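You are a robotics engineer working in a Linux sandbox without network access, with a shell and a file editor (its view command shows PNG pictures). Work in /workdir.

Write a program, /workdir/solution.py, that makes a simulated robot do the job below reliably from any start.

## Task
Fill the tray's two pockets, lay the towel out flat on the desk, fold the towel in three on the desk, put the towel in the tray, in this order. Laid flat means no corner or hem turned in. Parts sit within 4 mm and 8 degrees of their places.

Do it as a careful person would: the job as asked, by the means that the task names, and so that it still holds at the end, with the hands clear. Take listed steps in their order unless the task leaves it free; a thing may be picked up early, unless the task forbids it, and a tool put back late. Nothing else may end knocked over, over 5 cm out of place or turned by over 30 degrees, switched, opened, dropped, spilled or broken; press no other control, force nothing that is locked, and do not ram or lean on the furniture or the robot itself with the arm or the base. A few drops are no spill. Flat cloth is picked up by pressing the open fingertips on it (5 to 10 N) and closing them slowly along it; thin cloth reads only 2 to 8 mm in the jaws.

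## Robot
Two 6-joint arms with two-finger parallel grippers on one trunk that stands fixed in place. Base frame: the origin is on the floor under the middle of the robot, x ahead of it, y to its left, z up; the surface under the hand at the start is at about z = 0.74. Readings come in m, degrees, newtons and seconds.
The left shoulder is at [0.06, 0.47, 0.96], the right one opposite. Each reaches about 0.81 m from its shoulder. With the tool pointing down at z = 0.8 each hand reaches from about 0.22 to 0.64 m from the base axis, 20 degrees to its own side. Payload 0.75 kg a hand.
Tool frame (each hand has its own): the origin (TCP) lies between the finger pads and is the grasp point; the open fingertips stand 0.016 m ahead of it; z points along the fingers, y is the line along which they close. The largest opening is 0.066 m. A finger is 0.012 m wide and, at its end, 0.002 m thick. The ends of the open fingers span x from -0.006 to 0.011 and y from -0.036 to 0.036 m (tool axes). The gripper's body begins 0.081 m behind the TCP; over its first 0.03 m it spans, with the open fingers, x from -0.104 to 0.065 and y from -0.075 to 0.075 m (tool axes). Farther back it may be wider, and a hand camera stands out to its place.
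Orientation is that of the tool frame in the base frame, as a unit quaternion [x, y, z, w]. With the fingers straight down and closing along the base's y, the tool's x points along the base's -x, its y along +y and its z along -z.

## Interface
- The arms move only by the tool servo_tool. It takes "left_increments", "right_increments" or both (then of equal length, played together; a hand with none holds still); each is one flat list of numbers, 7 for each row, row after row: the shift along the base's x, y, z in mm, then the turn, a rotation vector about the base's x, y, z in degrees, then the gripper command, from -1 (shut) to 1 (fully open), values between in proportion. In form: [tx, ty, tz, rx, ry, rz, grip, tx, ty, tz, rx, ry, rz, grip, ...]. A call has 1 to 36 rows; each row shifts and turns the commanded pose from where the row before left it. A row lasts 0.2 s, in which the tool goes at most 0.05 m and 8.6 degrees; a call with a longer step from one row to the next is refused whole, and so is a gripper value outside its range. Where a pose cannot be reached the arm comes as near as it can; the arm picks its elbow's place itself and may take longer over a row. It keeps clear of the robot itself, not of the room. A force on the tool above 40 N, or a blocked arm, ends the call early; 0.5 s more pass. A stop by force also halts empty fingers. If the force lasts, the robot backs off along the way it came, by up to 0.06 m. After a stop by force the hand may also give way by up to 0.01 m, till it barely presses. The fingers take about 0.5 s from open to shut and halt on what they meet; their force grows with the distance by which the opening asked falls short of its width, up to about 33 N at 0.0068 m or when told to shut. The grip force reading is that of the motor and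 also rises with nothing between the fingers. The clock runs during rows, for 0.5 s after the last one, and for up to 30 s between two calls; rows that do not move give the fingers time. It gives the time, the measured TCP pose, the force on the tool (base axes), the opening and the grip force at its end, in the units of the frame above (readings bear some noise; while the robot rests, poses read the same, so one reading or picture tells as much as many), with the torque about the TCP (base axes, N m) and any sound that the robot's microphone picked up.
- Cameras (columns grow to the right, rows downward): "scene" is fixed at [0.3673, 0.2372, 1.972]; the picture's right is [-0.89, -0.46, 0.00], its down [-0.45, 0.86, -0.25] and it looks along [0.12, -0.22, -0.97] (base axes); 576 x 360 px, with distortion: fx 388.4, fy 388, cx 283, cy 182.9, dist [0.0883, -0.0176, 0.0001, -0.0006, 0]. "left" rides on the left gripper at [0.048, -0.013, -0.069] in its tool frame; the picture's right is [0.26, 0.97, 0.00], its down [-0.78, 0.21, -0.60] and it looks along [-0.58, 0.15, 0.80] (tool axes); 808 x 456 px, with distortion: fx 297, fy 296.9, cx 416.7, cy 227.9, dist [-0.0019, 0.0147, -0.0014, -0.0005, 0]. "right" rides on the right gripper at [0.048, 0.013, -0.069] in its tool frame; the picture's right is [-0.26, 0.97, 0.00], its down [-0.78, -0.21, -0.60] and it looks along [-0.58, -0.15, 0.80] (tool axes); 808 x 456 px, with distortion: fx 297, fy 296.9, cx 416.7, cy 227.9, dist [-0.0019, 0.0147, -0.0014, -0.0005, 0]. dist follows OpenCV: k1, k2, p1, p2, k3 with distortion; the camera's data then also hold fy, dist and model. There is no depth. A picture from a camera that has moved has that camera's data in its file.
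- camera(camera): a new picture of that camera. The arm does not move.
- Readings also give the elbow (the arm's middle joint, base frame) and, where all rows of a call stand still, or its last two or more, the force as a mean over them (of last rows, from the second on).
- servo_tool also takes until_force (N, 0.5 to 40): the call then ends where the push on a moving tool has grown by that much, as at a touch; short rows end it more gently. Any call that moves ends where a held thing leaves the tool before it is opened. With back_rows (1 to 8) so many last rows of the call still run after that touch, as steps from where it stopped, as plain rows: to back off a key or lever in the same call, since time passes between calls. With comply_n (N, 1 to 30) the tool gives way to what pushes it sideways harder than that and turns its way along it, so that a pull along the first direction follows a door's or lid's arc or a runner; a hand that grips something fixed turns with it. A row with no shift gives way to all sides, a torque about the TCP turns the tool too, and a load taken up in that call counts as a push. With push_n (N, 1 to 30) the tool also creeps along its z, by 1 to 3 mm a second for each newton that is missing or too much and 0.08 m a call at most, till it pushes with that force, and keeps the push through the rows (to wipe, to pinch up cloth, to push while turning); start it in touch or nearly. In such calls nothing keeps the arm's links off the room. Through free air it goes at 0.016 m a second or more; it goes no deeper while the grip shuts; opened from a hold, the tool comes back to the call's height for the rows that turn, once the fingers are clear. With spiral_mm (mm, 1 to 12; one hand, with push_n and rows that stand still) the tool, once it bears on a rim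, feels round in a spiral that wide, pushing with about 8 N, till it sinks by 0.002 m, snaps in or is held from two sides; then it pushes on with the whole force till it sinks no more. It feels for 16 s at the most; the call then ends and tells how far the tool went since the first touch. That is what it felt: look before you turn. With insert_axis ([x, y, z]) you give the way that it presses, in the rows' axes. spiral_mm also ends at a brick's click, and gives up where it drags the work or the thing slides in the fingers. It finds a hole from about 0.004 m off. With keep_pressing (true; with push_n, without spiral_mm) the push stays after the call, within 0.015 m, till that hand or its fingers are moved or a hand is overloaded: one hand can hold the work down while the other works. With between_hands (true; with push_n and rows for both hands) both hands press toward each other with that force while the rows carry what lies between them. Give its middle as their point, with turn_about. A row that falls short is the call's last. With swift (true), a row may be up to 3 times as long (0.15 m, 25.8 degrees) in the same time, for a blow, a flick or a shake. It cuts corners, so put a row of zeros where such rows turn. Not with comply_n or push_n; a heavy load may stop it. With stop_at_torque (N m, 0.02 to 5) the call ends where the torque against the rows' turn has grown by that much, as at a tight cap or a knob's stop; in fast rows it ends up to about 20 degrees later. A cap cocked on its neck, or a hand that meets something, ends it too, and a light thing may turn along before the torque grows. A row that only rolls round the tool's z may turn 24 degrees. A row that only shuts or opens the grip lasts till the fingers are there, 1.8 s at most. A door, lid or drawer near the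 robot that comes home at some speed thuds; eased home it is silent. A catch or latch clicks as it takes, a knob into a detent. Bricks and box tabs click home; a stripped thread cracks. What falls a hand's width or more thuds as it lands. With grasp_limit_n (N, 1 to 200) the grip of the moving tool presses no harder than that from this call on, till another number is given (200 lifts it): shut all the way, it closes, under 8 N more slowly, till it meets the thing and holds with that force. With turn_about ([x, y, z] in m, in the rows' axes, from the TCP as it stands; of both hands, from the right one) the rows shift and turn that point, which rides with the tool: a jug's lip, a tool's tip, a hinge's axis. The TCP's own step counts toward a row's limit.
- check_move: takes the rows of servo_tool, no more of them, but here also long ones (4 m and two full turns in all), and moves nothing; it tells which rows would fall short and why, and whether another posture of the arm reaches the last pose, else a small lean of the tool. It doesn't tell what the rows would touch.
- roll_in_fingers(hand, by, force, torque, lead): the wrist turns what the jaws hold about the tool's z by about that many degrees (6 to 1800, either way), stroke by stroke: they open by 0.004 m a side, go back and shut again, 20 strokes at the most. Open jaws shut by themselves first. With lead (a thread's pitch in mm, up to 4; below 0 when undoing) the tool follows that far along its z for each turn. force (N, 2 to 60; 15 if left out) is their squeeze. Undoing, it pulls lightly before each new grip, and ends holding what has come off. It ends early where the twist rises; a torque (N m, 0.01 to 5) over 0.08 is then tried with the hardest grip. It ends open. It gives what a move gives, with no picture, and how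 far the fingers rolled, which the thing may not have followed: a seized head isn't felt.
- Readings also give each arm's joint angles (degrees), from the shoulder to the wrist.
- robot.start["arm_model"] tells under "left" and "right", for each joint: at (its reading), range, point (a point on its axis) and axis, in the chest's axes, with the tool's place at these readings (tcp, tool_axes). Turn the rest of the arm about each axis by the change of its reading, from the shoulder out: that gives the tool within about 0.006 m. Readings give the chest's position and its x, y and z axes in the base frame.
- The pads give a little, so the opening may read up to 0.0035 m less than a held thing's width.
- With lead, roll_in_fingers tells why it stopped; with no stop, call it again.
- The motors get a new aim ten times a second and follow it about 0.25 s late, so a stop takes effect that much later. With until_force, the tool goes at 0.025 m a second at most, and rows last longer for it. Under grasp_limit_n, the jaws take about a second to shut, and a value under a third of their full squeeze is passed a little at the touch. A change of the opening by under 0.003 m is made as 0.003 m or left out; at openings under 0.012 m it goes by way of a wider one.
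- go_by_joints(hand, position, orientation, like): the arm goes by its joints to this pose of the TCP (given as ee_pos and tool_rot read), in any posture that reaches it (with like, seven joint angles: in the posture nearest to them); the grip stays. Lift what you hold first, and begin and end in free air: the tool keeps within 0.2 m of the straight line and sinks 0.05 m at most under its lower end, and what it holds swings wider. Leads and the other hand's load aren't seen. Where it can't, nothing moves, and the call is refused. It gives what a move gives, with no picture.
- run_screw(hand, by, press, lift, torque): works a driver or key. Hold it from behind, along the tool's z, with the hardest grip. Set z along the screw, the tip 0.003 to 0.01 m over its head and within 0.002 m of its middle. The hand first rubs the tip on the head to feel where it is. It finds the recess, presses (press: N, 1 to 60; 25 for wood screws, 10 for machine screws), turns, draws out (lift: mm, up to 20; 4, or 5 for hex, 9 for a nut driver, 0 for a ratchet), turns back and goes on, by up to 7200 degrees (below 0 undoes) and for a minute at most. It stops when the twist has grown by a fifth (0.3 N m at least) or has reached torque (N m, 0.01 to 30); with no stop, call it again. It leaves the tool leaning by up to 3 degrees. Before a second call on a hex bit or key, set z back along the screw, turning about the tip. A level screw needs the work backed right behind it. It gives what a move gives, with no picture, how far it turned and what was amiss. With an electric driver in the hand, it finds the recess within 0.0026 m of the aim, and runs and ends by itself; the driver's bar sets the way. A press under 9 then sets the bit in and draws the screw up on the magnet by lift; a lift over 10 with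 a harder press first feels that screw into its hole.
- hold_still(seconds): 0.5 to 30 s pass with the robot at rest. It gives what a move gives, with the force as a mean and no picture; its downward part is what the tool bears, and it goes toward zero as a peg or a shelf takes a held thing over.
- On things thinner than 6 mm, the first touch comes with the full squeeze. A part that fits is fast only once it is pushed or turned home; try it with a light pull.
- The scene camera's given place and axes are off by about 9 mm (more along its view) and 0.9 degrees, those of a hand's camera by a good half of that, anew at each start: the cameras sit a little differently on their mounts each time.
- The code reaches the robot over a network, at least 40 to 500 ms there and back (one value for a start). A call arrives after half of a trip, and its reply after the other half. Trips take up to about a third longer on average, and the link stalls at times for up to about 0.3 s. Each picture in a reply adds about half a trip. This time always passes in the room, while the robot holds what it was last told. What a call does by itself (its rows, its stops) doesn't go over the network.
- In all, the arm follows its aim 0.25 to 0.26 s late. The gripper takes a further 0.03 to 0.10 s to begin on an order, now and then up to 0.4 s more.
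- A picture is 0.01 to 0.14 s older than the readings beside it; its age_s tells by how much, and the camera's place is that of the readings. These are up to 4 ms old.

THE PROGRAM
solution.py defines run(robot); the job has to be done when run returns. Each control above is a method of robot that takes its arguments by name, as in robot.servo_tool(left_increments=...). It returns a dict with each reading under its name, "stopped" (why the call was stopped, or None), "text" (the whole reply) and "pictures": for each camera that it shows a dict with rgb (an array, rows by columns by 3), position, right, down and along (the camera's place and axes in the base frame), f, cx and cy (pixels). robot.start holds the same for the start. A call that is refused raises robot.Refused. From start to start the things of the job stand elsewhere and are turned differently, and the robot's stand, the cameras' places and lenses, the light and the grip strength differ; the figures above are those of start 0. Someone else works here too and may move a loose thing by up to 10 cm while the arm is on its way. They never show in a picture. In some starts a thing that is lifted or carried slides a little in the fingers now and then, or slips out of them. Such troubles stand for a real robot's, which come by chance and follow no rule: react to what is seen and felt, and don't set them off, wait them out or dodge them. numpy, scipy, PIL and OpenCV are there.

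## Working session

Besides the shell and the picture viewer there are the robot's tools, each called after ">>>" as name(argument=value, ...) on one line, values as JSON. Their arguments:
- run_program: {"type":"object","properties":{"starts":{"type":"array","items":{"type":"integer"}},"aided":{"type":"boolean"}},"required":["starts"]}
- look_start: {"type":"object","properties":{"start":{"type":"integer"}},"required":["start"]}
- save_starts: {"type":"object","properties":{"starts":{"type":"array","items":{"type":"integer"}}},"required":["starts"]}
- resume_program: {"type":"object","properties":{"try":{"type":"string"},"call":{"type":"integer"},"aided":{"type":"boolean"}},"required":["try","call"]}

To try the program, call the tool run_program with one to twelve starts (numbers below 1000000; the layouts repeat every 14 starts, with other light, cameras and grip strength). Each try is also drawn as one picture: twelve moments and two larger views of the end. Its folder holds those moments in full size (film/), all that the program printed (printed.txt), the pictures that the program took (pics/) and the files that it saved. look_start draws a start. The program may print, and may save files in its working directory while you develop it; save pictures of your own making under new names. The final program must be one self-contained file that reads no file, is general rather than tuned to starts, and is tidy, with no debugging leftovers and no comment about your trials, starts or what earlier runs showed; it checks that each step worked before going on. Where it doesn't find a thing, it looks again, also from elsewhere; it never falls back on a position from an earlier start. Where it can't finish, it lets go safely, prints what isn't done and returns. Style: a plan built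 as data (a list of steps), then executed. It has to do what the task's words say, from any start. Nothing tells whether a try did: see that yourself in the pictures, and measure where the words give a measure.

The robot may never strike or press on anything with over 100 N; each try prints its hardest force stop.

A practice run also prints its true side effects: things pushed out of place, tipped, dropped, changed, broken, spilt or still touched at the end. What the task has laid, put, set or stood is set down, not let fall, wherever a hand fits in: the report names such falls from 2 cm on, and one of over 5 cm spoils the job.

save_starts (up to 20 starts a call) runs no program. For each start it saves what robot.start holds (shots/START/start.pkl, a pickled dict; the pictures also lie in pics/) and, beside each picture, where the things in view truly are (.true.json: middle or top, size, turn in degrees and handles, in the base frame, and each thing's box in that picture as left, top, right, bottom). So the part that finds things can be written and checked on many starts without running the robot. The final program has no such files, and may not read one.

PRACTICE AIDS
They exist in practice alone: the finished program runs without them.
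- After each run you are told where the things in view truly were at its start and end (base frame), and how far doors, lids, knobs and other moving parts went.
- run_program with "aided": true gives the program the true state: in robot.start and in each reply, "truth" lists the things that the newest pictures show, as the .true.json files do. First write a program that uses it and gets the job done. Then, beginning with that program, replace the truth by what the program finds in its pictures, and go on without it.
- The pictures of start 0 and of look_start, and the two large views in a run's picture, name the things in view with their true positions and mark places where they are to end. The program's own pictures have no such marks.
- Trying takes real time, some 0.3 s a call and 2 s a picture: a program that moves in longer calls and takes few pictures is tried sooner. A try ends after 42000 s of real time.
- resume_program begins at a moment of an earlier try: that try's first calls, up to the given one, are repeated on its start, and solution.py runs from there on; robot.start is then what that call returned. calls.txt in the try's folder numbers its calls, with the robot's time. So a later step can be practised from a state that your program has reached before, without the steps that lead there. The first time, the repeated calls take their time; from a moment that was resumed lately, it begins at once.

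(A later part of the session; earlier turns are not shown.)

```bash
cd /workdir; cat dev/src/a_geometry.py dev/src/d_rig.py
```

```text
"""Packs the gift tray: soap and jar into their pockets, then the towel, laid flat and folded in three.

Lengths are in metres and angles in degrees. A hand's pose is the six numbers
(x, y, z, yaw, lean_x, lean_y): the tool hangs straight down, is turned by yaw about the
vertical, and then leans so that its fingers point toward (lean_x, lean_y).
"""
from collections import Counter
from dataclasses import dataclass

import cv2
import numpy as np
from scipy import ndimage, optimize
from scipy.spatial.transform import Rotation

HANDS = ('left', 'right')
SIDE = {'left': 1.0, 'right': -1.0}
OTHER = {'left': 'right', 'right': 'left'}
DESK_Z, DESK_HALF = 0.74, (0.2975, 0.495)
PLATFORM_END, PLATFORM_Z = 0.17, 0.83


class Trouble(Exception):
    """A step did not come out as it should."""


# ---------------------------------------------------------------- geometry

def vec(*values):
    return np.array(values, float)


def norm(v):
    return np.linalg.norm(v, axis=-1)


def unit(v):
    v = np.asarray(v, float)
    return v / np.maximum(norm(v), 1e-9)[..., None]


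def heading(v):
    return np.degrees(np.arctan2(v[1], v[0]))


def toward(angle):
    return vec(np.cos(np.radians(angle)), np.sin(np.radians(angle)))


def across(v):
    return vec(-v[1], v[0])


def wrap(angle, period=360.0):
    return (angle + period / 2) % period - period / 2


def turn(x, y, z):
    """The matrix of a rotation vector."""
    return cv2.Rodrigues(np.radians(vec(x, y, z)))[0]


def rotvec(matrix):
    return np.degrees(cv2.Rodrigues(matrix)[0].ravel())


def quaternion_axes(q):
    return Rotation.from_quat(q).as_matrix()


STRAIGHT_DOWN = np.diag([-1.0, 1.0, -1.0])


def axes_of(pose):
    return turn(pose[5], -pose[4], 0) @ turn(0, 0, pose[3]) @ STRAIGHT_DOWN


def pose_of(hand, point, axes):
    fingers = axes[:, 2]
    lean = unit(fingers[:2]) * np.degrees(np.arctan2(norm(fingers[:2]), -fingers[2]))
    yaw = heading((turn(-lean[1], lean[0], 0) @ axes @ STRAIGHT_DOWN)[:, 0])
    bearing = bearing_of(hand, point)
    return vec(*point, bearing + wrap(yaw - bearing), *lean)


# ---------------------------------------------------------------- arms

SHOULDER = {hand: vec(0.06, 0.47 * SIDE[hand], 0.96) for hand in HANDS}
UPPER_ARM = vec(0.0596, 0.0, 0.3)
FOREARM = 0.3
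WRIST_TO_TCP = 0.1997
LONGEST_SPAN, WORKING_SPAN, EASY_SPAN = 0.603, 0.587, 0.578  # from shoulder to wrist


def bearing_of(hand, point):
    return heading(np.asarray(point)[:2] - SHOULDER[hand][:2])


def forward(hand, q):
    """The TCP and the tool's axes at six joint angles."""
    sense = -SIDE[hand]
    axes = turn(0, 0, sense * q[0]) @ turn(0, q[1], 0)
    point = SHOULDER[hand] + axes @ UPPER_ARM
    axes = axes @ turn(0, q[2], 0)
    point = point + FOREARM * axes[:, 2]
    axes = axes @ turn(0, 0, sense * q[3]) @ turn(0, q[4], 0) @ turn(0, 0, sense * q[5])
    return point + WRIST_TO_TCP * axes[:, 2], axes


def inverse(hand, point, axes):
    """The joint angles for a tool pose; beyond reach, those of the nearly straight arm."""
    wrist = point - WRIST_TO_TCP * axes[:, 2] - SHOULDER[hand]
    upper, offset = norm(UPPER_ARM), np.arctan2(UPPER_ARM[0], UPPER_ARM[2])
    span = min(norm(wrist), LONGEST_SPAN)
    bend = np.arccos(max((span ** 2 - upper ** 2 - FOREARM ** 2) / (2 * upper * FOREARM), -1))
    rise = (np.arctan2(norm(wrist[:2]), wrist[2])
            - np.arctan2(FOREARM * np.sin(bend), upper + FOREARM * np.cos(bend)))
    rest = (turn(0, 0, heading(wrist)) @ turn(0, np.degrees(rise + bend), 0)).T @ axes
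    sense = -SIDE[hand]
    return np.degrees(vec(sense * np.arctan2(wrist[1], wrist[0]), rise - offset, bend + offset,
                          sense * np.arctan2(rest[1, 2], rest[0, 2]),
                          np.arccos(np.clip(rest[2, 2], -1, 1)),
                          sense * np.arctan2(rest[2, 1], -rest[2, 0])))


# ---------------------------------------------------------------- cameras

@dataclass
class Camera:
    """A pinhole camera with OpenCV's distortion; the columns of axes are right, down and along."""
    place: np.ndarray
    axes: np.ndarray
    focal: np.ndarray
    centre: np.ndarray
    dist: np.ndarray
    size: np.ndarray

    @staticmethod
    def of(picture):
        u, _, vt = np.linalg.svd(np.array([picture[k] for k in ('right', 'down', 'along')], float).T)
        return Camera(vec(*picture['position']), u @ vt, vec(picture['f'], picture.get('fy', picture['f'])),
                      vec(picture['cx'], picture['cy']), vec(*picture.get('dist', [0] * 5)),
                      vec(*picture['rgb'].shape[1::-1]))

    def at(self, place, axes):
        return Camera(place, axes, self.focal, self.centre, self.dist, self.size)

    def project(self, points):
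        """Pixels of points; what lies behind the camera lands far outside the picture."""
        local = (points - self.place) @ self.axes
        depth = np.maximum(local[..., 2], 1e-4)
        x, y = local[..., 0] / depth, local[..., 1] / depth
        k1, k2, p1, p2, k3 = self.dist
        r2 = np.minimum(x * x + y * y, 1.2 * np.sum((self.size / self.focal / 2) ** 2))
        gain = 1 + r2 * (k1 + r2 * (k2 + r2 * k3))
        slant = 2 * np.clip(p1 * y + p2 * x, -0.1, 0.1)
        return np.stack([x * (gain + slant) + p2 * r2, y * (gain + slant) + p1 * r2], -1) * self.focal + self.centre

    def shows(self, pixels, margin=2):
        return np.all((pixels >= margin) & (pixels <= self.size - 1 - margin), axis=-1)

    def ground(self, pixels, z):
        """Where the rays of pixels meet the level z."""
        matrix = np.array([[self.focal[0], 0, self.centre[0]], [0, self.focal[1], self.centre[1]], [0, 0, 1]])
        flat = cv2.undistortPoints(np.asarray(pixels, float).reshape(-1, 1, 2), matrix, self.dist)[:, 0]
        rays = np.c_[flat, np.ones(len(flat))] @ self.axes.T
        return self.place + rays * ((z - self.place[2]) / np.minimum(rays[:, 2], -1e-3))[:, None]


def sample(image, pixels, outside=0.0):
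    """An image's values at a two-dimensional array of pixels."""
    where = np.clip(pixels, -1e4, 1e4).astype(np.float32)
    return cv2.remap(image, where[..., 0], where[..., 1], cv2.INTER_LINEAR,
                     borderMode=cv2.BORDER_CONSTANT, borderValue=outside)


class Grid:
    """A map of the desk seen from above: rows run along x and columns along y."""

    def __init__(self, low, high, cell):
        self.low, self.cell = vec(*low), cell
        self.xs, self.ys = (np.arange(a, b, cell) for a, b in zip(low, high))
        self.xy = np.stack(np.meshgrid(self.xs, self.ys, indexing='ij'), -1)

    def points(self, z):
        return np.concatenate([self.xy, np.full(self.xy.shape[:2] + (1,), z)], -1)

    def index(self, xy):
        return (np.asarray(xy)[..., :2] - self.low) / self.cell

    def value(self, image, xy):
        where = np.moveaxis(np.atleast_2d(self.index(xy)), -1, 0)
        return ndimage.map_coordinates(image.astype(np.float32), where, order=1)


# ---------------------------------------------------------------- moving

OPEN = 0.066
ROW_SHIFT, ROW_TURN, CALL_ROWS = 0.0495, 8.5, 36
JOINT_PLAY = vec(0.2, 0.45, 0.32, 0.06, 0.02, 0.17)
HAND_CORNERS = np.array([(x, y, -0.081) for x in (-0.104, 0.065) for y in (-0.04, 0.04)]
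                        + [(0, -0.075, -0.081), (0, 0.075, -0.081), (0.068, 0, -0.06)])
PARKED = {hand: vec(0.26, 0.48 * SIDE[hand], 1.08, 0, -12, 0) for hand in HANDS}
TRAVEL_Z = 0.9
STRAIGHT_ELBOW = 12.0


class Halt(Trouble):
    """The robot ended a move early."""


def leaning(point, yaw, lean=0.0, roll=0.0):
    """The pose whose fingers lean toward the side that the hand's camera looks to, and roll along the jaws."""
    return vec(*point, yaw, *(lean * toward(yaw) + roll * toward(yaw + 90)))


def outward(hand, point, lean=0.0):
    """The pose of a hand that points away from its shoulder."""
    return leaning(point, bearing_of(hand, point), lean)


def moved(pose, x=0.0, y=0.0, z=0.0):
    return pose + vec(x, y, z, 0, 0, 0)


def is_clear(hand, pose, jaw):
    """Whether the hand keeps off the desk and off the robot's own platform and shoulder."""
    axes = axes_of(pose)
    body = pose[:3] + HAND_CORNERS @ axes.T
    fingers = [np.linspace((tip, side * (jaw / 2 + 0.003), 0.016), (root, side * (jaw / 2 + 0.04), -0.075), 12)
               for tip, root in ((-0.006, -0.02), (0.011, 0.03)) for side in (-1, 1)]
    points = np.r_[body, pose[:3] + np.concatenate(fingers) @ axes.T]
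    on_platform = (points[:, 0] < PLATFORM_END + 0.018) & (points[:, 2] < PLATFORM_Z + 0.008)
    on_shoulder = (norm(points[:, :2] - SHOULDER[hand][:2]) < 0.105) & (points[:, 2] < 0.94)
    return body[:, 2].min() > DESK_Z + 0.008 and not np.any(on_platform | on_shoulder)


def limited(v, length):
    return v * min(1.0, length / max(norm(v), 1e-9))


@dataclass
class Leg:
    """A straight piece of a hand's way, which takes at least so many rows; None keeps what was."""
    pose: np.ndarray = None
    jaw: float = None
    rows: int = 1


class Arm:
    """Turns true poses into rows. Friction keeps each joint a fixed play behind its aim, so the rows lead by that."""

    def __init__(self, hand, model, reading):
        self.hand, self.model, self.jaw = hand, model, OPEN
        self.read(reading)
        self.resume()

    def read(self, reading):
        self.joints = inverse(self.hand, vec(*reading[self.hand + '_ee_pos']),
                              quaternion_axes(reading[self.hand + '_tool_rot']))
        self.width, self.force = reading[self.hand + '_gripper_width'], vec(*reading[self.hand + '_ft_force'])
        self.is_locked = reading[self.hand + '_joint angles'][3] < STRAIGHT_ELBOW

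    @property
    def tool(self):
        return self.model.tool(self.hand, self.joints)

    @property
    def measured(self):
        return pose_of(self.hand, *self.tool)

    def reaches(self, pose, jaw=OPEN):
        q = self.model.joints(self.hand, pose)
        return (self.model.wrist_span(self.hand, pose) < WORKING_SPAN and q[1] < 69 and 15 < q[4] < 120
                and np.all(np.abs(q) < 170) and is_clear(self.hand, pose, jaw))

    def reaching(self, pose):
        """A pose with as much more lean away from the shoulder as the arm needs to get there with ease."""
        bearing = bearing_of(self.hand, pose)
        for lean in range(88):
            leant = vec(*pose[:3], bearing + wrap(pose[3] - bearing), *(pose[4:] + lean * toward(bearing)))
            if self.model.wrist_span(self.hand, leant) < EASY_SPAN:
                break
        return leant

    def anchor(self):
        """Counts further rows from where the joints are, so that the next move makes up what the last one missed."""
        self.aim = self.joints
        self.command = forward(self.hand, self.joints + JOINT_PLAY * self.slack)

    def resume(self):
        """Goes on from where the hand has come to rest."""
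        self.pose, self.slack = self.measured, np.zeros(6)
        self.jaw = min(self.width, OPEN) if self.jaw else 0.0
        self.anchor()

    def row(self, pose, jaw):
        joints = self.model.joints(self.hand, pose)
        self.slack = np.clip(self.slack + (joints - self.aim) / 0.06, -1, 1)
        self.aim, self.pose, self.jaw = joints, pose, jaw
        point, axes = forward(self.hand, joints + JOINT_PLAY * self.slack)
        shift = limited(point - self.command[0], ROW_SHIFT)
        rotation = limited(rotvec(axes @ self.command[1].T), ROW_TURN)
        self.command = (self.command[0] + shift, turn(*rotation) @ self.command[1])
        return [float(value) for value in (*(1000 * shift), *rotation, np.clip(2 * jaw / OPEN - 1, -1, 1))]


class Rig:
    """The robot in true coordinates, with what has been seen of the loose things."""

    def __init__(self, robot):
        self.robot, self.model = robot, Model(robot.start)
        self.arms = {hand: Arm(hand, self.model, robot.start) for hand in HANDS}
        self.parts, self.searches = {}, Counter()
        self.towel, self.skews, self.let_go_at = None, dict.fromkeys(HANDS, 0), None

    def look(self, name):
        picture = self.robot.camera(camera=name)['pictures'][name]
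        if name in HANDS:
            return self.model.view(name, picture, self.arms[name].joints, self.arms[name].width)
        return self.model.view(name, picture)

    def go(self, ways, step=0.045, touching=False):
        """Moves hands along their ways, leg by leg together; touching tells that they end pressed on something."""
        ways = {hand: [leg if isinstance(leg, Leg) else Leg(leg) for leg in (way if isinstance(way, list) else [way])]
                for hand, way in ways.items()}
        paths = {hand: [vec(*self.arms[hand].pose, self.arms[hand].jaw)] for hand in ways}
        for legs in zip(*ways.values()):
            goals = [vec(*(path[-1][:6] if leg.pose is None else leg.pose), path[-1][6] if leg.jaw is None else leg.jaw)
                     for leg, path in zip(legs, paths.values())]
            count = max(max(leg.rows, norm((goal - path[-1])[:3]) / step, norm((goal - path[-1])[3:6]) / 7.5)
                        for leg, goal, path in zip(legs, goals, paths.values()))
            for goal, path in zip(goals, paths.values()):
                path.extend(np.linspace(path[-1], goal, int(np.ceil(count - 1e-6)) + 1)[1:])
        for first in range(1, len(next(iter(paths.values()))), CALL_ROWS):
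            self.play({hand: path[first:first + CALL_ROWS] for hand, path in paths.items()}, touching)

    def play(self, paths, touching):
        rows = {hand + '_increments': sum((self.arms[hand].row(point[:6], point[6]) for point in path), [])
                for hand, path in paths.items()}
        try:
            reading = self.robot.servo_tool(**rows)
        except self.robot.Refused as refusal:
            reading = dict(self.robot.hold_still(seconds=0.5), stopped=str(refusal))
        for hand, arm in self.arms.items():
            arm.read(reading)
            if hand in paths and (reading['stopped'] or norm(arm.tool[0] - arm.pose[:3]) > 0.035):
                arm.resume()
            elif hand in paths and not touching:
                arm.anchor()
        locked = [hand for hand in paths if self.arms[hand].is_locked]
        for hand in locked:
            self.unlock(hand)
        if reading['stopped'] or locked:
            raise Halt(reading['stopped'] or 'an arm was overstretched')

    def unlock(self, hand):
        """Bends an elbow that has swung through its straight place, from where no row brings it back."""
        arm = self.arms[hand]
        x, y, z = arm.tool[0] - vec(*(0.08 * toward(bearing_of(hand, arm.pose))), 0)
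        joints = self.model.joints(hand, arm.reaching(outward(hand, (x, y, max(z, TRAVEL_Z)))))
        point, axes = forward(hand, joints)
        try:
            arm.read(self.robot.go_by_joints(hand=hand, position=point.tolist(), like=np.insert(joints, 2, 0).tolist(),
                                             orientation=Rotation.from_matrix(axes).as_quat().tolist()))
        except self.robot.Refused as refusal:
            raise Halt(str(refusal)) from None
        arm.resume()

    def bear(self, ways, step=0.045):
        """A move onto something, which may as well end early at the robot's force limit."""
        try:
            self.go(ways, step, touching=True)
        except Halt as halt:
            if 'force' not in str(halt):
                raise

    def settle(self, hand, pose, within=0.0008):
        """Repeats a small move until the hand has got there."""
        for _ in range(4):
            miss = self.arms[hand].measured - pose
            if norm(miss[:3]) < within and norm(miss[3:]) < 900 * within:
                break
            self.go({hand: Leg(pose, rows=2)})

    def travel(self, goals, jaw=None):
        """Takes empty hands to poses by a way that is well above everything on the desk."""
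        ways = {}
        for hand, goal in goals.items():
            start = self.arms[hand].pose
            height = TRAVEL_Z * (norm(goal[:2] - start[:2]) > 0.03 or abs(goal[3] - start[3]) > 30)
            if norm(goal - start) > 1e-6 or jaw not in (None, self.arms[hand].jaw):
                ways[hand] = [moved(start, z=max(height - start[2], 0)), Leg(moved(goal, z=max(height - goal[2], 0)), jaw), goal]
        if ways:
            self.go(ways)

    def park(self, hands=HANDS):
        self.travel({hand: PARKED[hand] for hand in hands}, OPEN)


# ---------------------------------------------------------------- the survey

def covered(rig, view, *placings):
    """The pixels of a view in which loose things may hide edges of desk and tray."""
    mask = cv2.dilate((towel_evidence(view) > 0.5).astype(np.uint8), np.ones((9, 9), np.uint8))
    for part, placing in (*rig.parts.items(), *placings):
        corners = view.camera.project(placing.corners(part)).clip(-2000, 3000).astype(np.int32)
        cv2.fillConvexPoly(mask, cv2.convexHull(corners), 1)
        cv2.polylines(mask, [cv2.convexHull(corners)], True, 1, 13)
    return mask


def locate_tray(rig):
    """Finds the tray afresh, if need be with the right hand's camera; returns the scene camera's view."""
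    rig.park()
    scene = rig.look('scene')
    tray = rough_tray(scene)
    for y in (-0.3, -0.4, -0.15):
        if tray is None:
            rig.travel({'right': leaning((0.42, y, 1.13), -90, -8)}, OPEN)
            tray = rough_tray(rig.look('right'))
    if tray is None:
        raise Trouble('the tray is not to be seen')
    rig.model.assume('tray', tray)
    return scene


def calibrate(rig, views):
    """Fits one hand's views in turn; if too few agree, the first has misled, and another one begins."""
    model = rig.model
    for view in views[:3]:
        model.fit_fingers(view)
    state, cov = model.state.copy(), model.cov.copy()
    for first in range(len(views)):
        if sum(model.fit_room(view, covered(rig, view)) for view in views[first:] + views[:first]) >= 4:
            return
        model.state, model.cov = state.copy(), cov.copy()
    raise Trouble('the edges of desk and tray do not fit the hands\' pictures')


def survey(rig):
    """Finds desk and tray, and calibrates both arms and all cameras on their edges."""
    model = rig.model
    scene = locate_tray(rig)
    model.assume('desk', rough_desk(scene, model.over_tray(ROOM.xy, 0.02)))
    model.fit_room(scene, covered(rig, scene))
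    x, y, _ = model.tray
    stations = [(leaning((0.30, 0.30, 1.05), -10, -15), leaning((0.36, -0.12, 1.0), 85, 12)),
                (PARKED['left'], leaning((x - 0.15, y, 1.02), 0, -10)),
                (leaning((0.38, 0.42, 0.95), -100), leaning((x - 0.02, y + 0.05, 0.95), -90)),
                (leaning((0.45, 0.12, 0.97), -100, 10), leaning((x - 0.15, y + 0.03, 0.9), 0)),
                (leaning((0.33, 0.18, 0.95), 20), leaning((x - 0.13, y - 0.02, 0.88), 90))]
    views = {hand: [] for hand in HANDS}
    for poses in stations:
        rig.go(dict(zip(HANDS, poses)))
        for hand in HANDS:
            views[hand].append(rig.look(hand))
    calibrate(rig, views['right'][1:] + views['right'][:1])
    calibrate(rig, views['left'])
```

```bash
cd /workdir; cat dev/src/e_parts.py; cat dev/dbg.py dev/x3.py dev/rp.py
```

```text
# ---------------------------------------------------------------- the parts

GRIP_MIDDLE = vec(0.0035, 0, 0)
CARRY_GAP = 0.012
HANDOVER_SPOTS = np.array([(0.30, 0.0), (0.36, -0.01), (0.30, -0.06), (0.30, 0.04), (0.38, 0.04)])
TIPPING_SPOTS = np.array([(0.40, -0.09), (0.36, -0.06), (0.44, -0.11)])
TIP_FROM, TIP_TO = 42.0, -48.0
SETTING_YAW = {JAR: 55.0, SOAP: 90.0}


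def lookouts(model):
    """Pairs of poses from which the hands' cameras see the whole desk and the tray between them."""
    x, y, _ = model.tray
    return [(leaning((0.30, 0.30, 1.05), -10, -15), leaning((0.28, -0.12, 1.0), 30, -5)),
            (leaning((0.38, 0.42, 0.95), -100), leaning((x - 0.1, y - 0.03, 0.93), 90)),
            (leaning((0.42, 0.15, 0.97), -100), leaning((x - 0.02, y + 0.07, 0.95), -80)),
            (leaning((0.33, 0.18, 0.95), 60), leaning((x - 0.18, y, 0.95), 0))]


def sight(rig, part, view):
    """Where a view shows a part, be it on the desk, in its pocket or elsewhere in the tray; or None."""
    sighting = Sighting(part, view, rig.model)
    placing = sighting.resting()
    if placing is None or rig.model.over_tray(placing.point, 0.03):
        placing = sighting.in_tray() if view.name in HANDS and rig.model.over_tray(view.camera.place, 0.07) else None
    if placing is not None:
        rig.parts[part] = placing
    return placing


def notice_others(rig, part, view):
    """Notes where the other part stands on the desk, so that the hands keep off it."""
    for other in {JAR, SOAP} - {part}:
        if other not in rig.parts or not rig.model.over_tray(rig.parts[other].point):
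            placing = Sighting(other, view, rig.model).resting()
            if placing is not None and not rig.model.over_tray(placing.point, 0.03):
                rig.parts[other] = placing


def find(rig, part):
    """Looks for a part from one pair of lookouts after another, beginning elsewhere each time."""
    rig.parts.pop(part, None)
    rig.searches[part] += 1
    for poses in np.roll(lookouts(rig.model), 1 - rig.searches[part], axis=0):
        rig.travel(dict(zip(HANDS, poses)), OPEN)
        views = [rig.look(name) for name in (*HANDS, 'scene')]
        rig.towel = Outline(rig.model, views)
        if any(sight(rig, part, view) for view in views[:2]):
            notice_others(rig, part, views[0])
            return
    rig.park()
    if not sight(rig, part, rig.look('scene')):
        raise Trouble(f'the {part.name} is not to be seen')


def obstacles(rig, part):
    """Points of everything else that stands on the desk."""
    rim = rig.model.from_tray(TRAY_HALF * np.mgrid[-1:1:21j, -1:1:11j].reshape(2, -1).T)
    others = [placing.corners(other)[::3, :2] for other, placing in rig.parts.items() if other is not part]
    return np.concatenate([rim, rig.towel.rim[::5], *others])


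def gaps(points, others):
    return norm(np.asarray(points)[..., None, :2] - others).min(-1)


def lengthwise(part, placing):
    """The heading of the longest of a part's level axes; from a jar that lies, it points from the lid to the foot."""
    level = np.argsort(np.abs(placing.axes[2]))[:2]
    return heading(-placing.axes[:, level[np.argmax(part.half[level])]])


def grasp_pose(rig, hand, part, placing, lean=None):
    """The pose in which a hand best takes a part, leaning as asked or else as little as it can; or None."""
    bearing, upright = bearing_of(hand, placing.point), placing.tilt < 45
    top = placing.corners(part)[:, 2].max()
    depth = (0.016 if part.is_round else 0.008) if upright else min(0.026, top - DESK_Z - 0.021)
    point = vec(*placing.point[:2], top - depth)
    if upright:
        point[:2] += (point[2] - placing.point[2]) * placing.axes[:2, 2] / placing.axes[2, 2]
    if rig.model.over_tray(point):
        bearing = rig.model.tray[2] + 80
    if part.is_round and placing.tilt < 8:
        yaws = bearing + np.arange(-75, 76, 15)
    else:
        yaws = lengthwise(part, placing) + vec(0, 180)
    near, choices = obstacles(rig, part), []
    for yaw in bearing + wrap(yaws - bearing):
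        fingers = point[:2] + np.outer((-0.04, 0.04), across(toward(yaw)))
        cost = abs(yaw - bearing) + 5000 * max(0.02 - gaps(fingers, near).min(), 0)
        choices += [(cost + 30 * abs(angle) + 200 * abs(roll), yaw, angle, roll) for roll in (0, -8, 8, -16, 16)
                    for angle in (range(-20, 36, 5) if lean is None else (lean,))]
    for _, yaw, angle, roll in sorted(choices):
        pose = leaning(point, yaw, angle, roll)
        pose[:3] -= axes_of(pose) @ GRIP_MIDDLE
        if all(rig.arms[hand].reaches(moved(pose, z=z), opening(part, placing)) for z in (0, 0.06)):
            return pose
    return None


def opening(part, placing):
    return 0.05 if part is SOAP and abs(placing.axes[2, 1]) < 0.7 else OPEN


def lean_of(pose):
    return np.inf if pose is None else norm(pose[4:])


def hover(rig, hand, part, lean):
    """Brings the open hand over a part, following it if it has been moved; returns the pose to take it in."""
    arm = rig.arms[hand]
    for _ in range(5):
        placing = rig.parts[part]
        pose = grasp_pose(rig, hand, part, placing, lean)
        if pose is None:
            del rig.parts[part]
            raise Trouble(f'the {part.name} is out of the {hand} hand\'s reach')
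        above = moved(pose, z=placing.corners(part)[:, 2].max() + 0.036 - pose[2])
        if norm(arm.pose[:3] - above[:3]) < 0.008 and norm(arm.pose[3:] - above[3:]) < 20:
            return pose, above
        rig.travel({hand: above}, OPEN)
        for aside in (0, 0.05, -0.05):
            if aside:
                back = vec(*(aside * across(toward(pose[3])) - 0.03 * toward(pose[3])), 0.08)
                rig.go({hand: arm.reaching(leaning(above[:3] + back, pose[3]))})
            view = rig.look(hand)
            if sight(rig, part, view):
                notice_others(rig, part, view)
                break
        else:
            del rig.parts[part]
            raise Trouble(f'the {part.name} is no longer where it was')
    raise Trouble(f'the {part.name} does not stay in one place')


def in_tool(arm, placing):
    point, axes = arm.tool
    return Placing(axes.T @ (placing.point - point), axes.T @ placing.axes)


def in_room(tool, grip):
    return Placing(tool[0] + tool[1] @ grip.point, tool[1] @ grip.axes)


def pick(rig, hand, part, lean=None):
    """Takes a part and lifts it a little; returns how it sits in the tool's frame."""
    arm = rig.arms[hand]
    pose, above = hover(rig, hand, part, lean)
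    rig.go({hand: [Leg(above, opening(part, rig.parts[part])), Leg(pose, rows=3)]}, step=0.015)
    rig.settle(hand, pose, 0.0015)
    grip = in_tool(arm, rig.parts.pop(part))
    thickness = 2 * part.half[np.argmax(np.abs(grip.axes[1]))]
    if norm(arm.tool[0] - pose[:3]) > 0.005:
        raise Trouble(f'the fingers do not get down beside the {part.name}')
    rig.go({hand: [Leg(jaw=thickness + 0.004), Leg(jaw=thickness - 0.004), Leg(jaw=0.0), Leg()]}, touching=True)
    if abs(arm.width - thickness + 0.001) > 0.005:
        raise Trouble(f'the fingers did not close on the {part.name}')
    rig.go({hand: Leg(moved(pose, z=CARRY_GAP), rows=3)})
    grip.point[1] = 0
    if not part.is_round:
        across_jaws = grip.axes[:, np.argmax(np.abs(grip.axes[1]))]
        grip.axes = turning(across_jaws * np.sign(across_jaws[1]), vec(0, 1, 0)) @ grip.axes
    return grip


def turning(direction, goal):
    """The least rotation that takes one direction to another."""
    axis = np.cross(direction, goal)
    return turn(*(unit(axis) * np.degrees(np.arctan2(norm(axis), direction @ goal))))


def carry(rig, hand, part, goal):
    """Takes the held part to a pose close above the desk, round what is in the way or else over it."""
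    start, near = rig.arms[hand].pose, obstacles(rig, part)
    needed = min(0.052, *(gaps([start, goal], near) - 0.002))
    shares = np.linspace(0, 1, 12)[:, None]
    best = (np.inf, [moved(pose, z=max(0.09 + goal[2] - pose[2], 0)) for pose in (start, goal)])
    for offset in [np.zeros(2)] + [radius * toward(angle) for radius in (0.05, 0.1, 0.16) for angle in range(0, 360, 20)]:
        middle = moved((start + goal) / 2, *offset)
        legs = norm(np.diff([start[:2], middle[:2], goal[:2]], axis=0))
        way = np.r_[start + shares * (middle - start), middle + shares * (goal - middle)]
        if (legs.sum() < best[0] and gaps(way, near).min() >= max(needed, 0.025) and rig.arms[hand].reaches(middle, 0.04)
                and rig.model.on_desk(middle, 0.035) and middle[0] > PLATFORM_END + 0.06):
            best = (legs.sum(), [middle])
    rig.go({hand: best[1] + [goal]}, step=0.022)


def let_go(rig, hand, gap):
    arm = rig.arms[hand]
    rig.go({hand: [Leg(jaw=arm.width + 0.001), Leg(jaw=min(arm.width + gap, OPEN))]}, touching=True)
    rig.go({hand: [Leg(moved(arm.pose, z=0.035), rows=4), moved(arm.pose, z=0.07)]}, step=0.02)


def set_down(rig, hand, part, grip, spot, yaw, lean):
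    """Carries the held part to a spot of the desk and sets it down there."""
    pose = leaning((0, 0, 0), yaw, lean)
    own = in_room((pose[:3], axes_of(pose)), grip)
    pose[:3] = vec(*(spot - own.point[:2]), DESK_Z - own.corners(part)[:, 2].min())
    carry(rig, hand, part, moved(pose, z=CARRY_GAP))
    rig.go({hand: Leg(moved(pose, z=-0.002), rows=4)}, touching=True)
    rig.parts[part] = in_room(rig.arms[hand].tool, grip)
    let_go(rig, hand, OPEN)


def free_spot(rig, part, spots):
    room = np.minimum(gaps(spots, obstacles(rig, part)), 0.09) + rig.model.on_desk(spots, 0.04)
    return spots[np.argmax(room)]


def bring(rig, part):
    """Has a part stand upright where the right hand can take it straight from above."""
    for _ in range(7):
        if part not in rig.parts:
            find(rig, part)
        placing = rig.parts[part]
        leans = {hand: lean_of(grasp_pose(rig, hand, part, placing)) for hand in HANDS}
        hand = 'right' if leans['right'] <= leans['left'] else 'left'
        if hand == 'right' and leans[hand] == 0 and placing.tilt < 45:
            return
        rig.park([other for other in HANDS if other != hand])
        if hand == 'right' and leans[hand] == 0:
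            stand_up(rig, part)
            continue
        grip = pick(rig, hand, part)
        spot, pose = free_spot(rig, part, HANDOVER_SPOTS), rig.arms[hand].pose
        yaw = bearing_of('right', spot) - 180 * (hand == 'left') if not part.is_round else bearing_of(hand, spot)
        set_down(rig, hand, part, grip, spot, yaw, pose[4:] @ toward(pose[3]))
    raise Trouble(f'the {part.name} does not come to stand within the right hand\'s reach')


def stand_up(rig, part):
    """Turns a part that lies by a quarter about the jaws, having first laid it where there is room for that."""
    spot = free_spot(rig, part, TIPPING_SPOTS)
    yaw = bearing_of('right', spot) - 80
    placing = rig.parts[part]
    askew = wrap(lengthwise(part, placing) - yaw, 360 if part.is_round else 180)
    if norm(placing.point[:2] - spot) > 0.05 or abs(askew) > 20:
        grip = pick(rig, 'right', part)
        own = lengthwise(part, in_room((np.zeros(3), STRAIGHT_DOWN), grip)) * part.is_round
        set_down(rig, 'right', part, grip, spot, yaw + 180 * (abs(own) > 90), 0)
    else:
        grip = pick(rig, 'right', part, TIP_FROM)
        pose = moved(rig.arms['right'].pose, z=0.025)
        rig.go({'right': [pose, leaning(pose[:3], pose[3], TIP_TO)]}, step=0.02)
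        set_down(rig, 'right', part, grip, spot, pose[3], TIP_TO)


def over_pocket(rig, part, grip, foot_z, aside=(0.0, 0.0)):
    """The pose that holds the part upright and in line with its pocket, its foot at a given height."""
    yaw = rig.model.tray[2] + SETTING_YAW[part]
    axes = axes_of(leaning((0, 0, 0), yaw))
    up = axes @ grip.axes[:, 2]
    axes = turning(up * np.sign(up[2]), vec(0, 0, 1)) @ axes
    if not part.is_round:
        axes = turn(0, 0, wrap(yaw - heading(axes @ grip.axes[:, 0]), 180)) @ axes
    middle = vec(*rig.model.from_tray(part.pocket + aside), foot_z + part.half[2])
    return pose_of('right', middle - axes @ grip.point, axes)


def regard_grip(rig, part, grip):
    """Looks at the held part; returns how it now sits in the hand, and the view."""
    arm, view = rig.arms['right'], rig.look('right')
    placing = Sighting(part, view, rig.model).held(in_room(view.tool, grip))
    return (in_tool(arm, placing) if placing.support > 0.25 else grip), view


def refit_tray(rig, view, *placings):
    """Lets a view tell anew where the tray is, as it slides at a touch."""
    index = rig.model.part['tray']
    rig.model.cov[index, index] += vec(0.002, 0.002, 0.5) ** 2
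    return rig.model.fit_room(view, covered(rig, view, *placings))


def is_seated(rig, part, placing):
    if placing is None:
        return False
    miss = vec(*(rig.model.to_tray(placing.point) - part.pocket), placing.point[2] - TRAY_FLOOR_Z - part.half[2])
    return norm(miss[:2]) < 0.003 and miss[2] < 0.004 and placing.tilt < 6


def insert(rig, part):
    """Takes a part with the right hand and sets it into its pocket."""
    arm, model = rig.arms['right'], rig.model
    rig.park(['left'])
    grip = pick(rig, 'right', part)
    clear_z, beside = RIM_Z + 0.018, 0.058 * toward(SETTING_YAW[part] - 90)
    if model.over_tray(arm.pose):
        rig.go({'right': moved(arm.pose, z=max(clear_z - in_room(arm.tool, grip).corners(part)[:, 2].min(), 0))}, step=0.008)
        grip, _ = regard_grip(rig, part, grip)
    else:
        entry = vec(beside[0], TRAY_HALF[1] + 0.056 - part.pocket[1])
        carry(rig, 'right', part, over_pocket(rig, part, grip, DESK_Z + CARRY_GAP, entry))
        grip, _ = regard_grip(rig, part, grip)
        rig.go({'right': over_pocket(rig, part, grip, clear_z, entry)}, step=0.015)
    rig.go({'right': over_pocket(rig, part, grip, clear_z, beside)}, step=0.02)
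    grip, view = regard_grip(rig, part, grip)
    if not refit_tray(rig, view, (part, in_room(view.tool, grip))):
        set_down(rig, 'right', part, grip, free_spot(rig, part, HANDOVER_SPOTS[2:]), 70, 0)
        survey(rig)
        raise Trouble('the tray is not where it was')
    rig.go({'right': over_pocket(rig, part, grip, clear_z - 0.008)}, step=0.015)
    for nudge in ((0, 0), (0, 0), (0, 0.002), (0, -0.002), (0.002, 0), (-0.002, 0)):
        rig.go({'right': over_pocket(rig, part, grip, BLOCK_Z + 0.005)}, step=0.006)
        grip, _ = regard_grip(rig, part, grip)
        rig.settle('right', over_pocket(rig, part, grip, BLOCK_Z + 0.003, nudge))
        entered = over_pocket(rig, part, grip, POCKET_EDGE_Z - 0.007, nudge)
        rig.bear({'right': entered}, 0.003)
        if arm.tool[0][2] - entered[2] < 0.0035:
            break
    rig.bear({'right': moved(arm.pose, z=TRAY_FLOOR_Z - POCKET_EDGE_Z + 0.005)}, 0.004)
    let_go(rig, 'right', 0.011)
    if not is_seated(rig, part, sight(rig, part, rig.look('right'))):
        raise Trouble(f'the {part.name} does not sit in its pocket')


# ======================= development wrapper (not part of the final program)
import pickle, traceback, time as _time, copy as _copy, os as _os
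np.set_printoptions(precision=3, suppress=True, linewidth=200)
_log = open('log.txt', 'w')
class D: limit = 650; calls = []; views = []; truth = []; t = 0.0; depth = 0; rig = None; reading = None; stack = []
def print(*a): _log.write('%6.1f #%d ' % (D.t, len(D.calls)) + ' ' * D.depth + ' '.join(str(x) for x in a) + '\n'); _log.flush()
class Recorder:
    def __init__(s, robot): s.robot = robot; s.start = robot.start; s.Refused = robot.Refused
    def call(s, name, kw):
        if D.t > D.limit: raise RuntimeError('time limit')
        try: r = getattr(s.robot, name)(**kw)
        except s.Refused as e: print('REFUSED', e); D.calls.append((name, kw, 'refused')); raise
        keep = {k: v for k, v in r.items() if k not in ('pictures', 'text')}
        keep['pictures'] = {n: {k: v for k, v in p.items() if k != 'rgb'} for n, p in r.get('pictures', {}).items()}
        D.calls.append((name, kw, keep)); D.t = r.get('time', D.t) or D.t
        if name == 'camera': D.truth = r.get('truth') or []
        else: D.reading = r
        if r.get('stopped'): print('STOPPED', r['stopped'])
        elif 'short' in r.get('text', ''): t = r['text']; i = t.find('short'); print('SHORT', t[max(i - 60, 0):i + 120].replace('\n', ' | '))
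        return r
    def servo_tool(s, **kw): return s.call('servo_tool', kw)
    def camera(s, **kw): return s.call('camera', kw)
    def hold_still(s, **kw): return s.call('hold_still', kw)
    def go_by_joints(s, **kw): print('UNLOCK'); return s.call('go_by_joints', kw)
def true(name): return next((t for t in D.truth if name in t['name']), None)
def brief(x):
    if isinstance(x, Part): return x.name
    if isinstance(x, View): return x.name
    if isinstance(x, (Rig, Outline)): return ''
    if isinstance(x, Placing): return 'P(%s tilt %.1f yaw %.1f sup %.2f)' % ((1000 * x.point).round(1), x.tilt, heading(x.axes[:, 0]), x.support)
    if isinstance(x, (tuple, list)): return '(' + ', '.join(brief(y) for y in x[:6]) + ')'
    if isinstance(x, dict): return '{' + ', '.join(brief(k) + ':' + brief(y) for k, y in x.items()) + '}'
    if isinstance(x, np.ndarray): return str(x) if x.size < 13 else 'arr'
    if isinstance(x, float): return '%.3f' % x
    return str(x).replace('\n', '')[:160]
def trace(name, after=None, enter=False):
    if name not in globals(): return
    f = globals()[name]
    def g(*a, **k):
        if enter: print('>', name, *map(brief, a))
        D.depth += 1; D.stack.append(name); t0 = _time.process_time()
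        try: r = f(*a, **k)
        finally: D.depth -= 1; D.stack.pop()
        if not enter or r is not None or after: print('<', name, *([] if enter else map(brief, a)), '=', brief(r), after(r, *a) if after else '', '' if enter else '[%.1fs]' % (_time.process_time() - t0))
        return r
    globals()[name] = g
    for st in PLAN:
        if st.action is f: st.action = g
def part_truth(r, rig, part, *a):
    t = true(part.name); T = true('gift tray')
    if t is None: return 'not in view'
    s = 'TRUE %s tilt %s yaw %s' % ((1000 * np.array(t['centre'])).round(), t['tilt'], t['yaw'])
    if T and t['centre'][1] < -0.2: s += ' pocket off %s' % (1000 * ((np.array(t['centre'][:2]) - T['centre'][:2]) @ turn(0, 0, T['yaw'] + 90)[:2, :2] - part.pocket)).round(1)
    return s
def tray_truth(r, rig, *a):
    T = true('gift tray'); return 'tray %s desk %s TRUE %s' % (rig.model.tray, rig.model.desk, T and (T['centre'], T['yaw']))
def towel_truth(*a):
    t = true('towel')
    return t and 'TOWEL open %s top %s %s' % (t['lies_open'], t['top_z'], np.array(t['own_corners']).round(3).tolist())
_look = Rig.look
def look(rig, name):
    v = _look(rig, name); m = rig.model
    D.views.append(dict(call=len(D.calls), name=name, width=v.width, state=m.state.copy(), cov=m.cov.astype(np.float32), gain=dict(m.gain), mount=m.mount, stack=list(D.stack),
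                        arms={h: (a.pose.copy(), a.joints.copy(), a.jaw, a.width) for h, a in rig.arms.items()}, parts={p.name: (q.point, q.axes) for p, q in rig.parts.items()}))
    return v
Rig.look = look
_settle = Rig.settle
def settle(rig, hand, pose, *a):
    n = len(D.calls); _settle(rig, hand, pose, *a); e = rig.arms[hand].measured - pose
    print('settle', len(D.calls) - n, (1000 * e[:3]).round(1), e[3:].round(1))
Rig.settle = settle
for n in ('bring', 'insert', 'find', 'pick', 'set_down', 'stand_up', 'free_hands'): trace(n, enter=True)
trace('survey', tray_truth, True); trace('sight', part_truth); trace('refit_tray', tray_truth)
trace('regard_grip', lambda r, rig, part, grip: 'room %s ' % brief(in_room(rig.arms['right'].tool, r[0])) + 'est off %s ' % (1000 * (rig.model.to_tray(in_room(rig.arms['right'].tool, r[0]).point) - part.pocket)).round(1) + part_truth(r, rig, part))
def outline_text(o):
    if not o.found: return 'none'
    L, W, st = o.measures(); b = o.box()
    return 'area %.2f c %s L %s W %s stray %.0f guess %.0f flat %s corners %s' % (o.area / TOWEL_LENGTH / TOWEL_WIDTH, o.centre, (1000 * L).round(), (1000 * W).round(), 1000 * st, 1000 * o.guesswork, o.is_flat,
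        ' '.join('(%.0f,%.0f a%.0f b%.0f)' % (*(1000 * c.point), c.angle, 1000 * c.bluntness) for e in b.values() for c in e.values()))
_oinit = Outline.__init__
def oinit(o, model, views, *a):
    _oinit(o, model, views, *a)
    if 'find' in D.stack: return
    print('outline', [v.name for v in views], outline_text(o)); print('   ', towel_truth())
    best = np.zeros(MAP.xy.shape[:2]); im = np.zeros(MAP.xy.shape[:2] + (3,), np.float32)
    for v in views:
        rgb, seen = from_above(v, MAP, o.z); w = seen / norm(MAP.points(o.z) - v.camera.place) ** 3 * (v.camera.place[2] - o.z)
        im[w > best] = rgb[w > best]; best = np.maximum(best, w)
    im = np.clip(im, 0, 255).astype(np.uint8)[..., ::-1].copy()
    for p in o.rim[::3]: i = np.round(MAP.index(p)).astype(int); im[i[0], i[1]] = (255, 255, 255)
    t = true('towel')
    for k, c in enumerate(t['own_corners'] if t else []):
        i = MAP.index(c); cv2.circle(im, (int(round(i[1])), int(round(i[0]))), 2, (0, 0, 255) if c[2] < 0.755 else (255, 0, 255), -1)
    D.pic = ('o%03d_%s.png' % (len(D.calls), (D.stack or ['x'])[0]), im); cv2.imwrite(*D.pic)
Outline.__init__ = oinit
def after_shut(r, rig, pinches):
    name, im = D.pic
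    for hand, p in pinches.items():
        a = axes_of(p.pose)
        for s in (-1, 1):
            e = [MAP.index(p.pose[:3] + a @ vec(x, s * p.opening / 2, 0.0155)) for x in (0, 0.01)]
            cv2.line(im, *[(int(round(i[1])), int(round(i[0]))) for i in e], (0, 255, 255), 1)
    cv2.imwrite(name, im)
    return ' '.join('%s w %.1f' % (h, 1000 * rig.arms[h].width) for h in pinches)
_shut = shut_on_cloth
def shut_on_cloth(rig, pinches):
    for h, p in pinches.items(): print('pressed', h, rig.arms[h].pose, 'deeper %.1f' % (1000 * (p.pose - rig.arms[h].pose)[2]), 'miss', (1000 * (rig.arms[h].measured - rig.arms[h].pose)[:3]).round(1), 'F', D.reading[h + '_ft_force'])
    r = _shut(rig, pinches); print('shut', r, after_shut(r, rig, pinches), 'span %.3f' % span_of(rig)); return r
def with_look(name, cams):
    f = globals()[name]
    def g(rig, *a, **k):
        r = f(rig, *a, **k)
        for c in cams: rig.look(c)
        print('after', name, brief(r), towel_truth(), {h: (x.measured[:3].round(3).tolist(), x.width) for h, x in rig.arms.items()})
        return r
    globals()[name] = g
for n in ('take_corner', 'take_tail', 'take_neighbour', 'spread', 'flatten', 'fold_near_third', 'fold_far_third', 'check_folds', 'stow', 'haul', 'lay_aside', 'lay_away', 'lay_toward'): trace(n, enter=True)
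_run = run
def run(robot):
    try: _run(Recorder(robot))
    except Exception: print(traceback.format_exc())
    st = {k: v for k, v in robot.start.items() if k != 'pictures'}
    pickle.dump(dict(calls=D.calls, views=D.views, start=st), open('log.pkl', 'wb'))
_draw = draw
def draw(rig, lines, step=0.045, rest=0):
    _draw(rig, lines, step, rest)
    if D.stack[-1:] == ['take_neighbour'] and rest or D.stack[-1:] == ['stow']:
        rig.look('scene'); print('held at', {h: (a.measured[:3].round(3).tolist(), a.width) for h, a in rig.arms.items()}, towel_truth())
trace('hanging_offsets'); trace('stretch', lambda r, rig: 'asked %.3f F %s %s w %.1f %.1f' % (rig.arms['left'].pose[1] - rig.arms['right'].pose[1], rig.arms['left'].force, rig.arms['right'].force, 1000 * rig.arms['left'].width, 1000 * rig.arms['right'].width))
trace('lies_in_tray', lambda r, rig: 'rim %s %s TRUE %s' % (rig.model.to_tray(rig.towel.rim).min(0), rig.model.to_tray(rig.towel.rim).max(0), (np.array(true('towel')['corners'])[:, :2] - true('gift tray')['centre'][:2]).round(3).tolist()) if true('towel') and rig.towel.found else '')
# replay helpers: recorded calls + pictures of a run
import pickle,glob,json,cv2,numpy as np,sys,os,copy
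sys.path.insert(0,'/workdir/dev')
import mk; mk.build()
from S import *
import S
np.set_printoptions(precision=3,suppress=True,linewidth=200)
class Rec:
    def __init__(s,run):
        s.dir='/workdir/runs/'+run; L=pickle.load(open(s.dir+'/log.pkl','rb')); s.calls=L['calls']; s.views=L['views']
        files=sorted(glob.glob(s.dir+'/pics/*.png'),key=lambda f:int(os.path.basename(f).split('_')[0]))
        s.start=dict(L['start']); s.start['pictures']={}
        for f in files[:3]:
            n=f[:-4].split('_')[-1]; p=json.load(open(f[:-4]+'.json')); p['rgb']=cv2.imread(f)[...,::-1]; s.start['pictures'][n]=p
        s.files=dict(zip([k for k,c in enumerate(s.calls) if c[0]=='camera'],files[3:])); s.k=0
    class Refused(Exception): pass
    def reply(s,k):
        r=dict(s.calls[k][2])
        if k in s.files:
            n=s.calls[k][1]['camera']; assert n in s.files[k]
            r['pictures']={n:dict(r['pictures'][n],rgb=cv2.imread(s.files[k])[...,::-1])}
        return r
    def next(s,name):
        assert s.calls[s.k][0]==name,(s.k,name); s.k+=1; return s.reply(s.k-1)
    def servo_tool(s,**k): return s.next('servo_tool')
    def camera(s,**k): return s.next('camera')
    def hold_still(s,**k): return s.next('hold_still')
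    def model_at(s,v):
        m=Model(s.start); m.state=v['state'].copy(); m.cov=v['cov'].astype(float); m.cov=(m.cov+m.cov.T)/2+1e-11*np.eye(len(m.cov)); m.gain=dict(v['gain']); return m
    def view(s,call,m=None):
        "view whose camera call has number `call` (1-based, as in log.txt)"
        v=next(v for v in s.views if v['call']==call); m=m or s.model_at(v)
        return m,m.view(v["name"],s.reply(call-1)["pictures"][v["name"]],*((v["arms"][v["name"]][1],v["width"]) if v["name"] in HANDS else ()))
    def truth(s,call,name): return next((t for t in s.calls[call-1][2].get('truth') or [] if name in t['name']),None)
```

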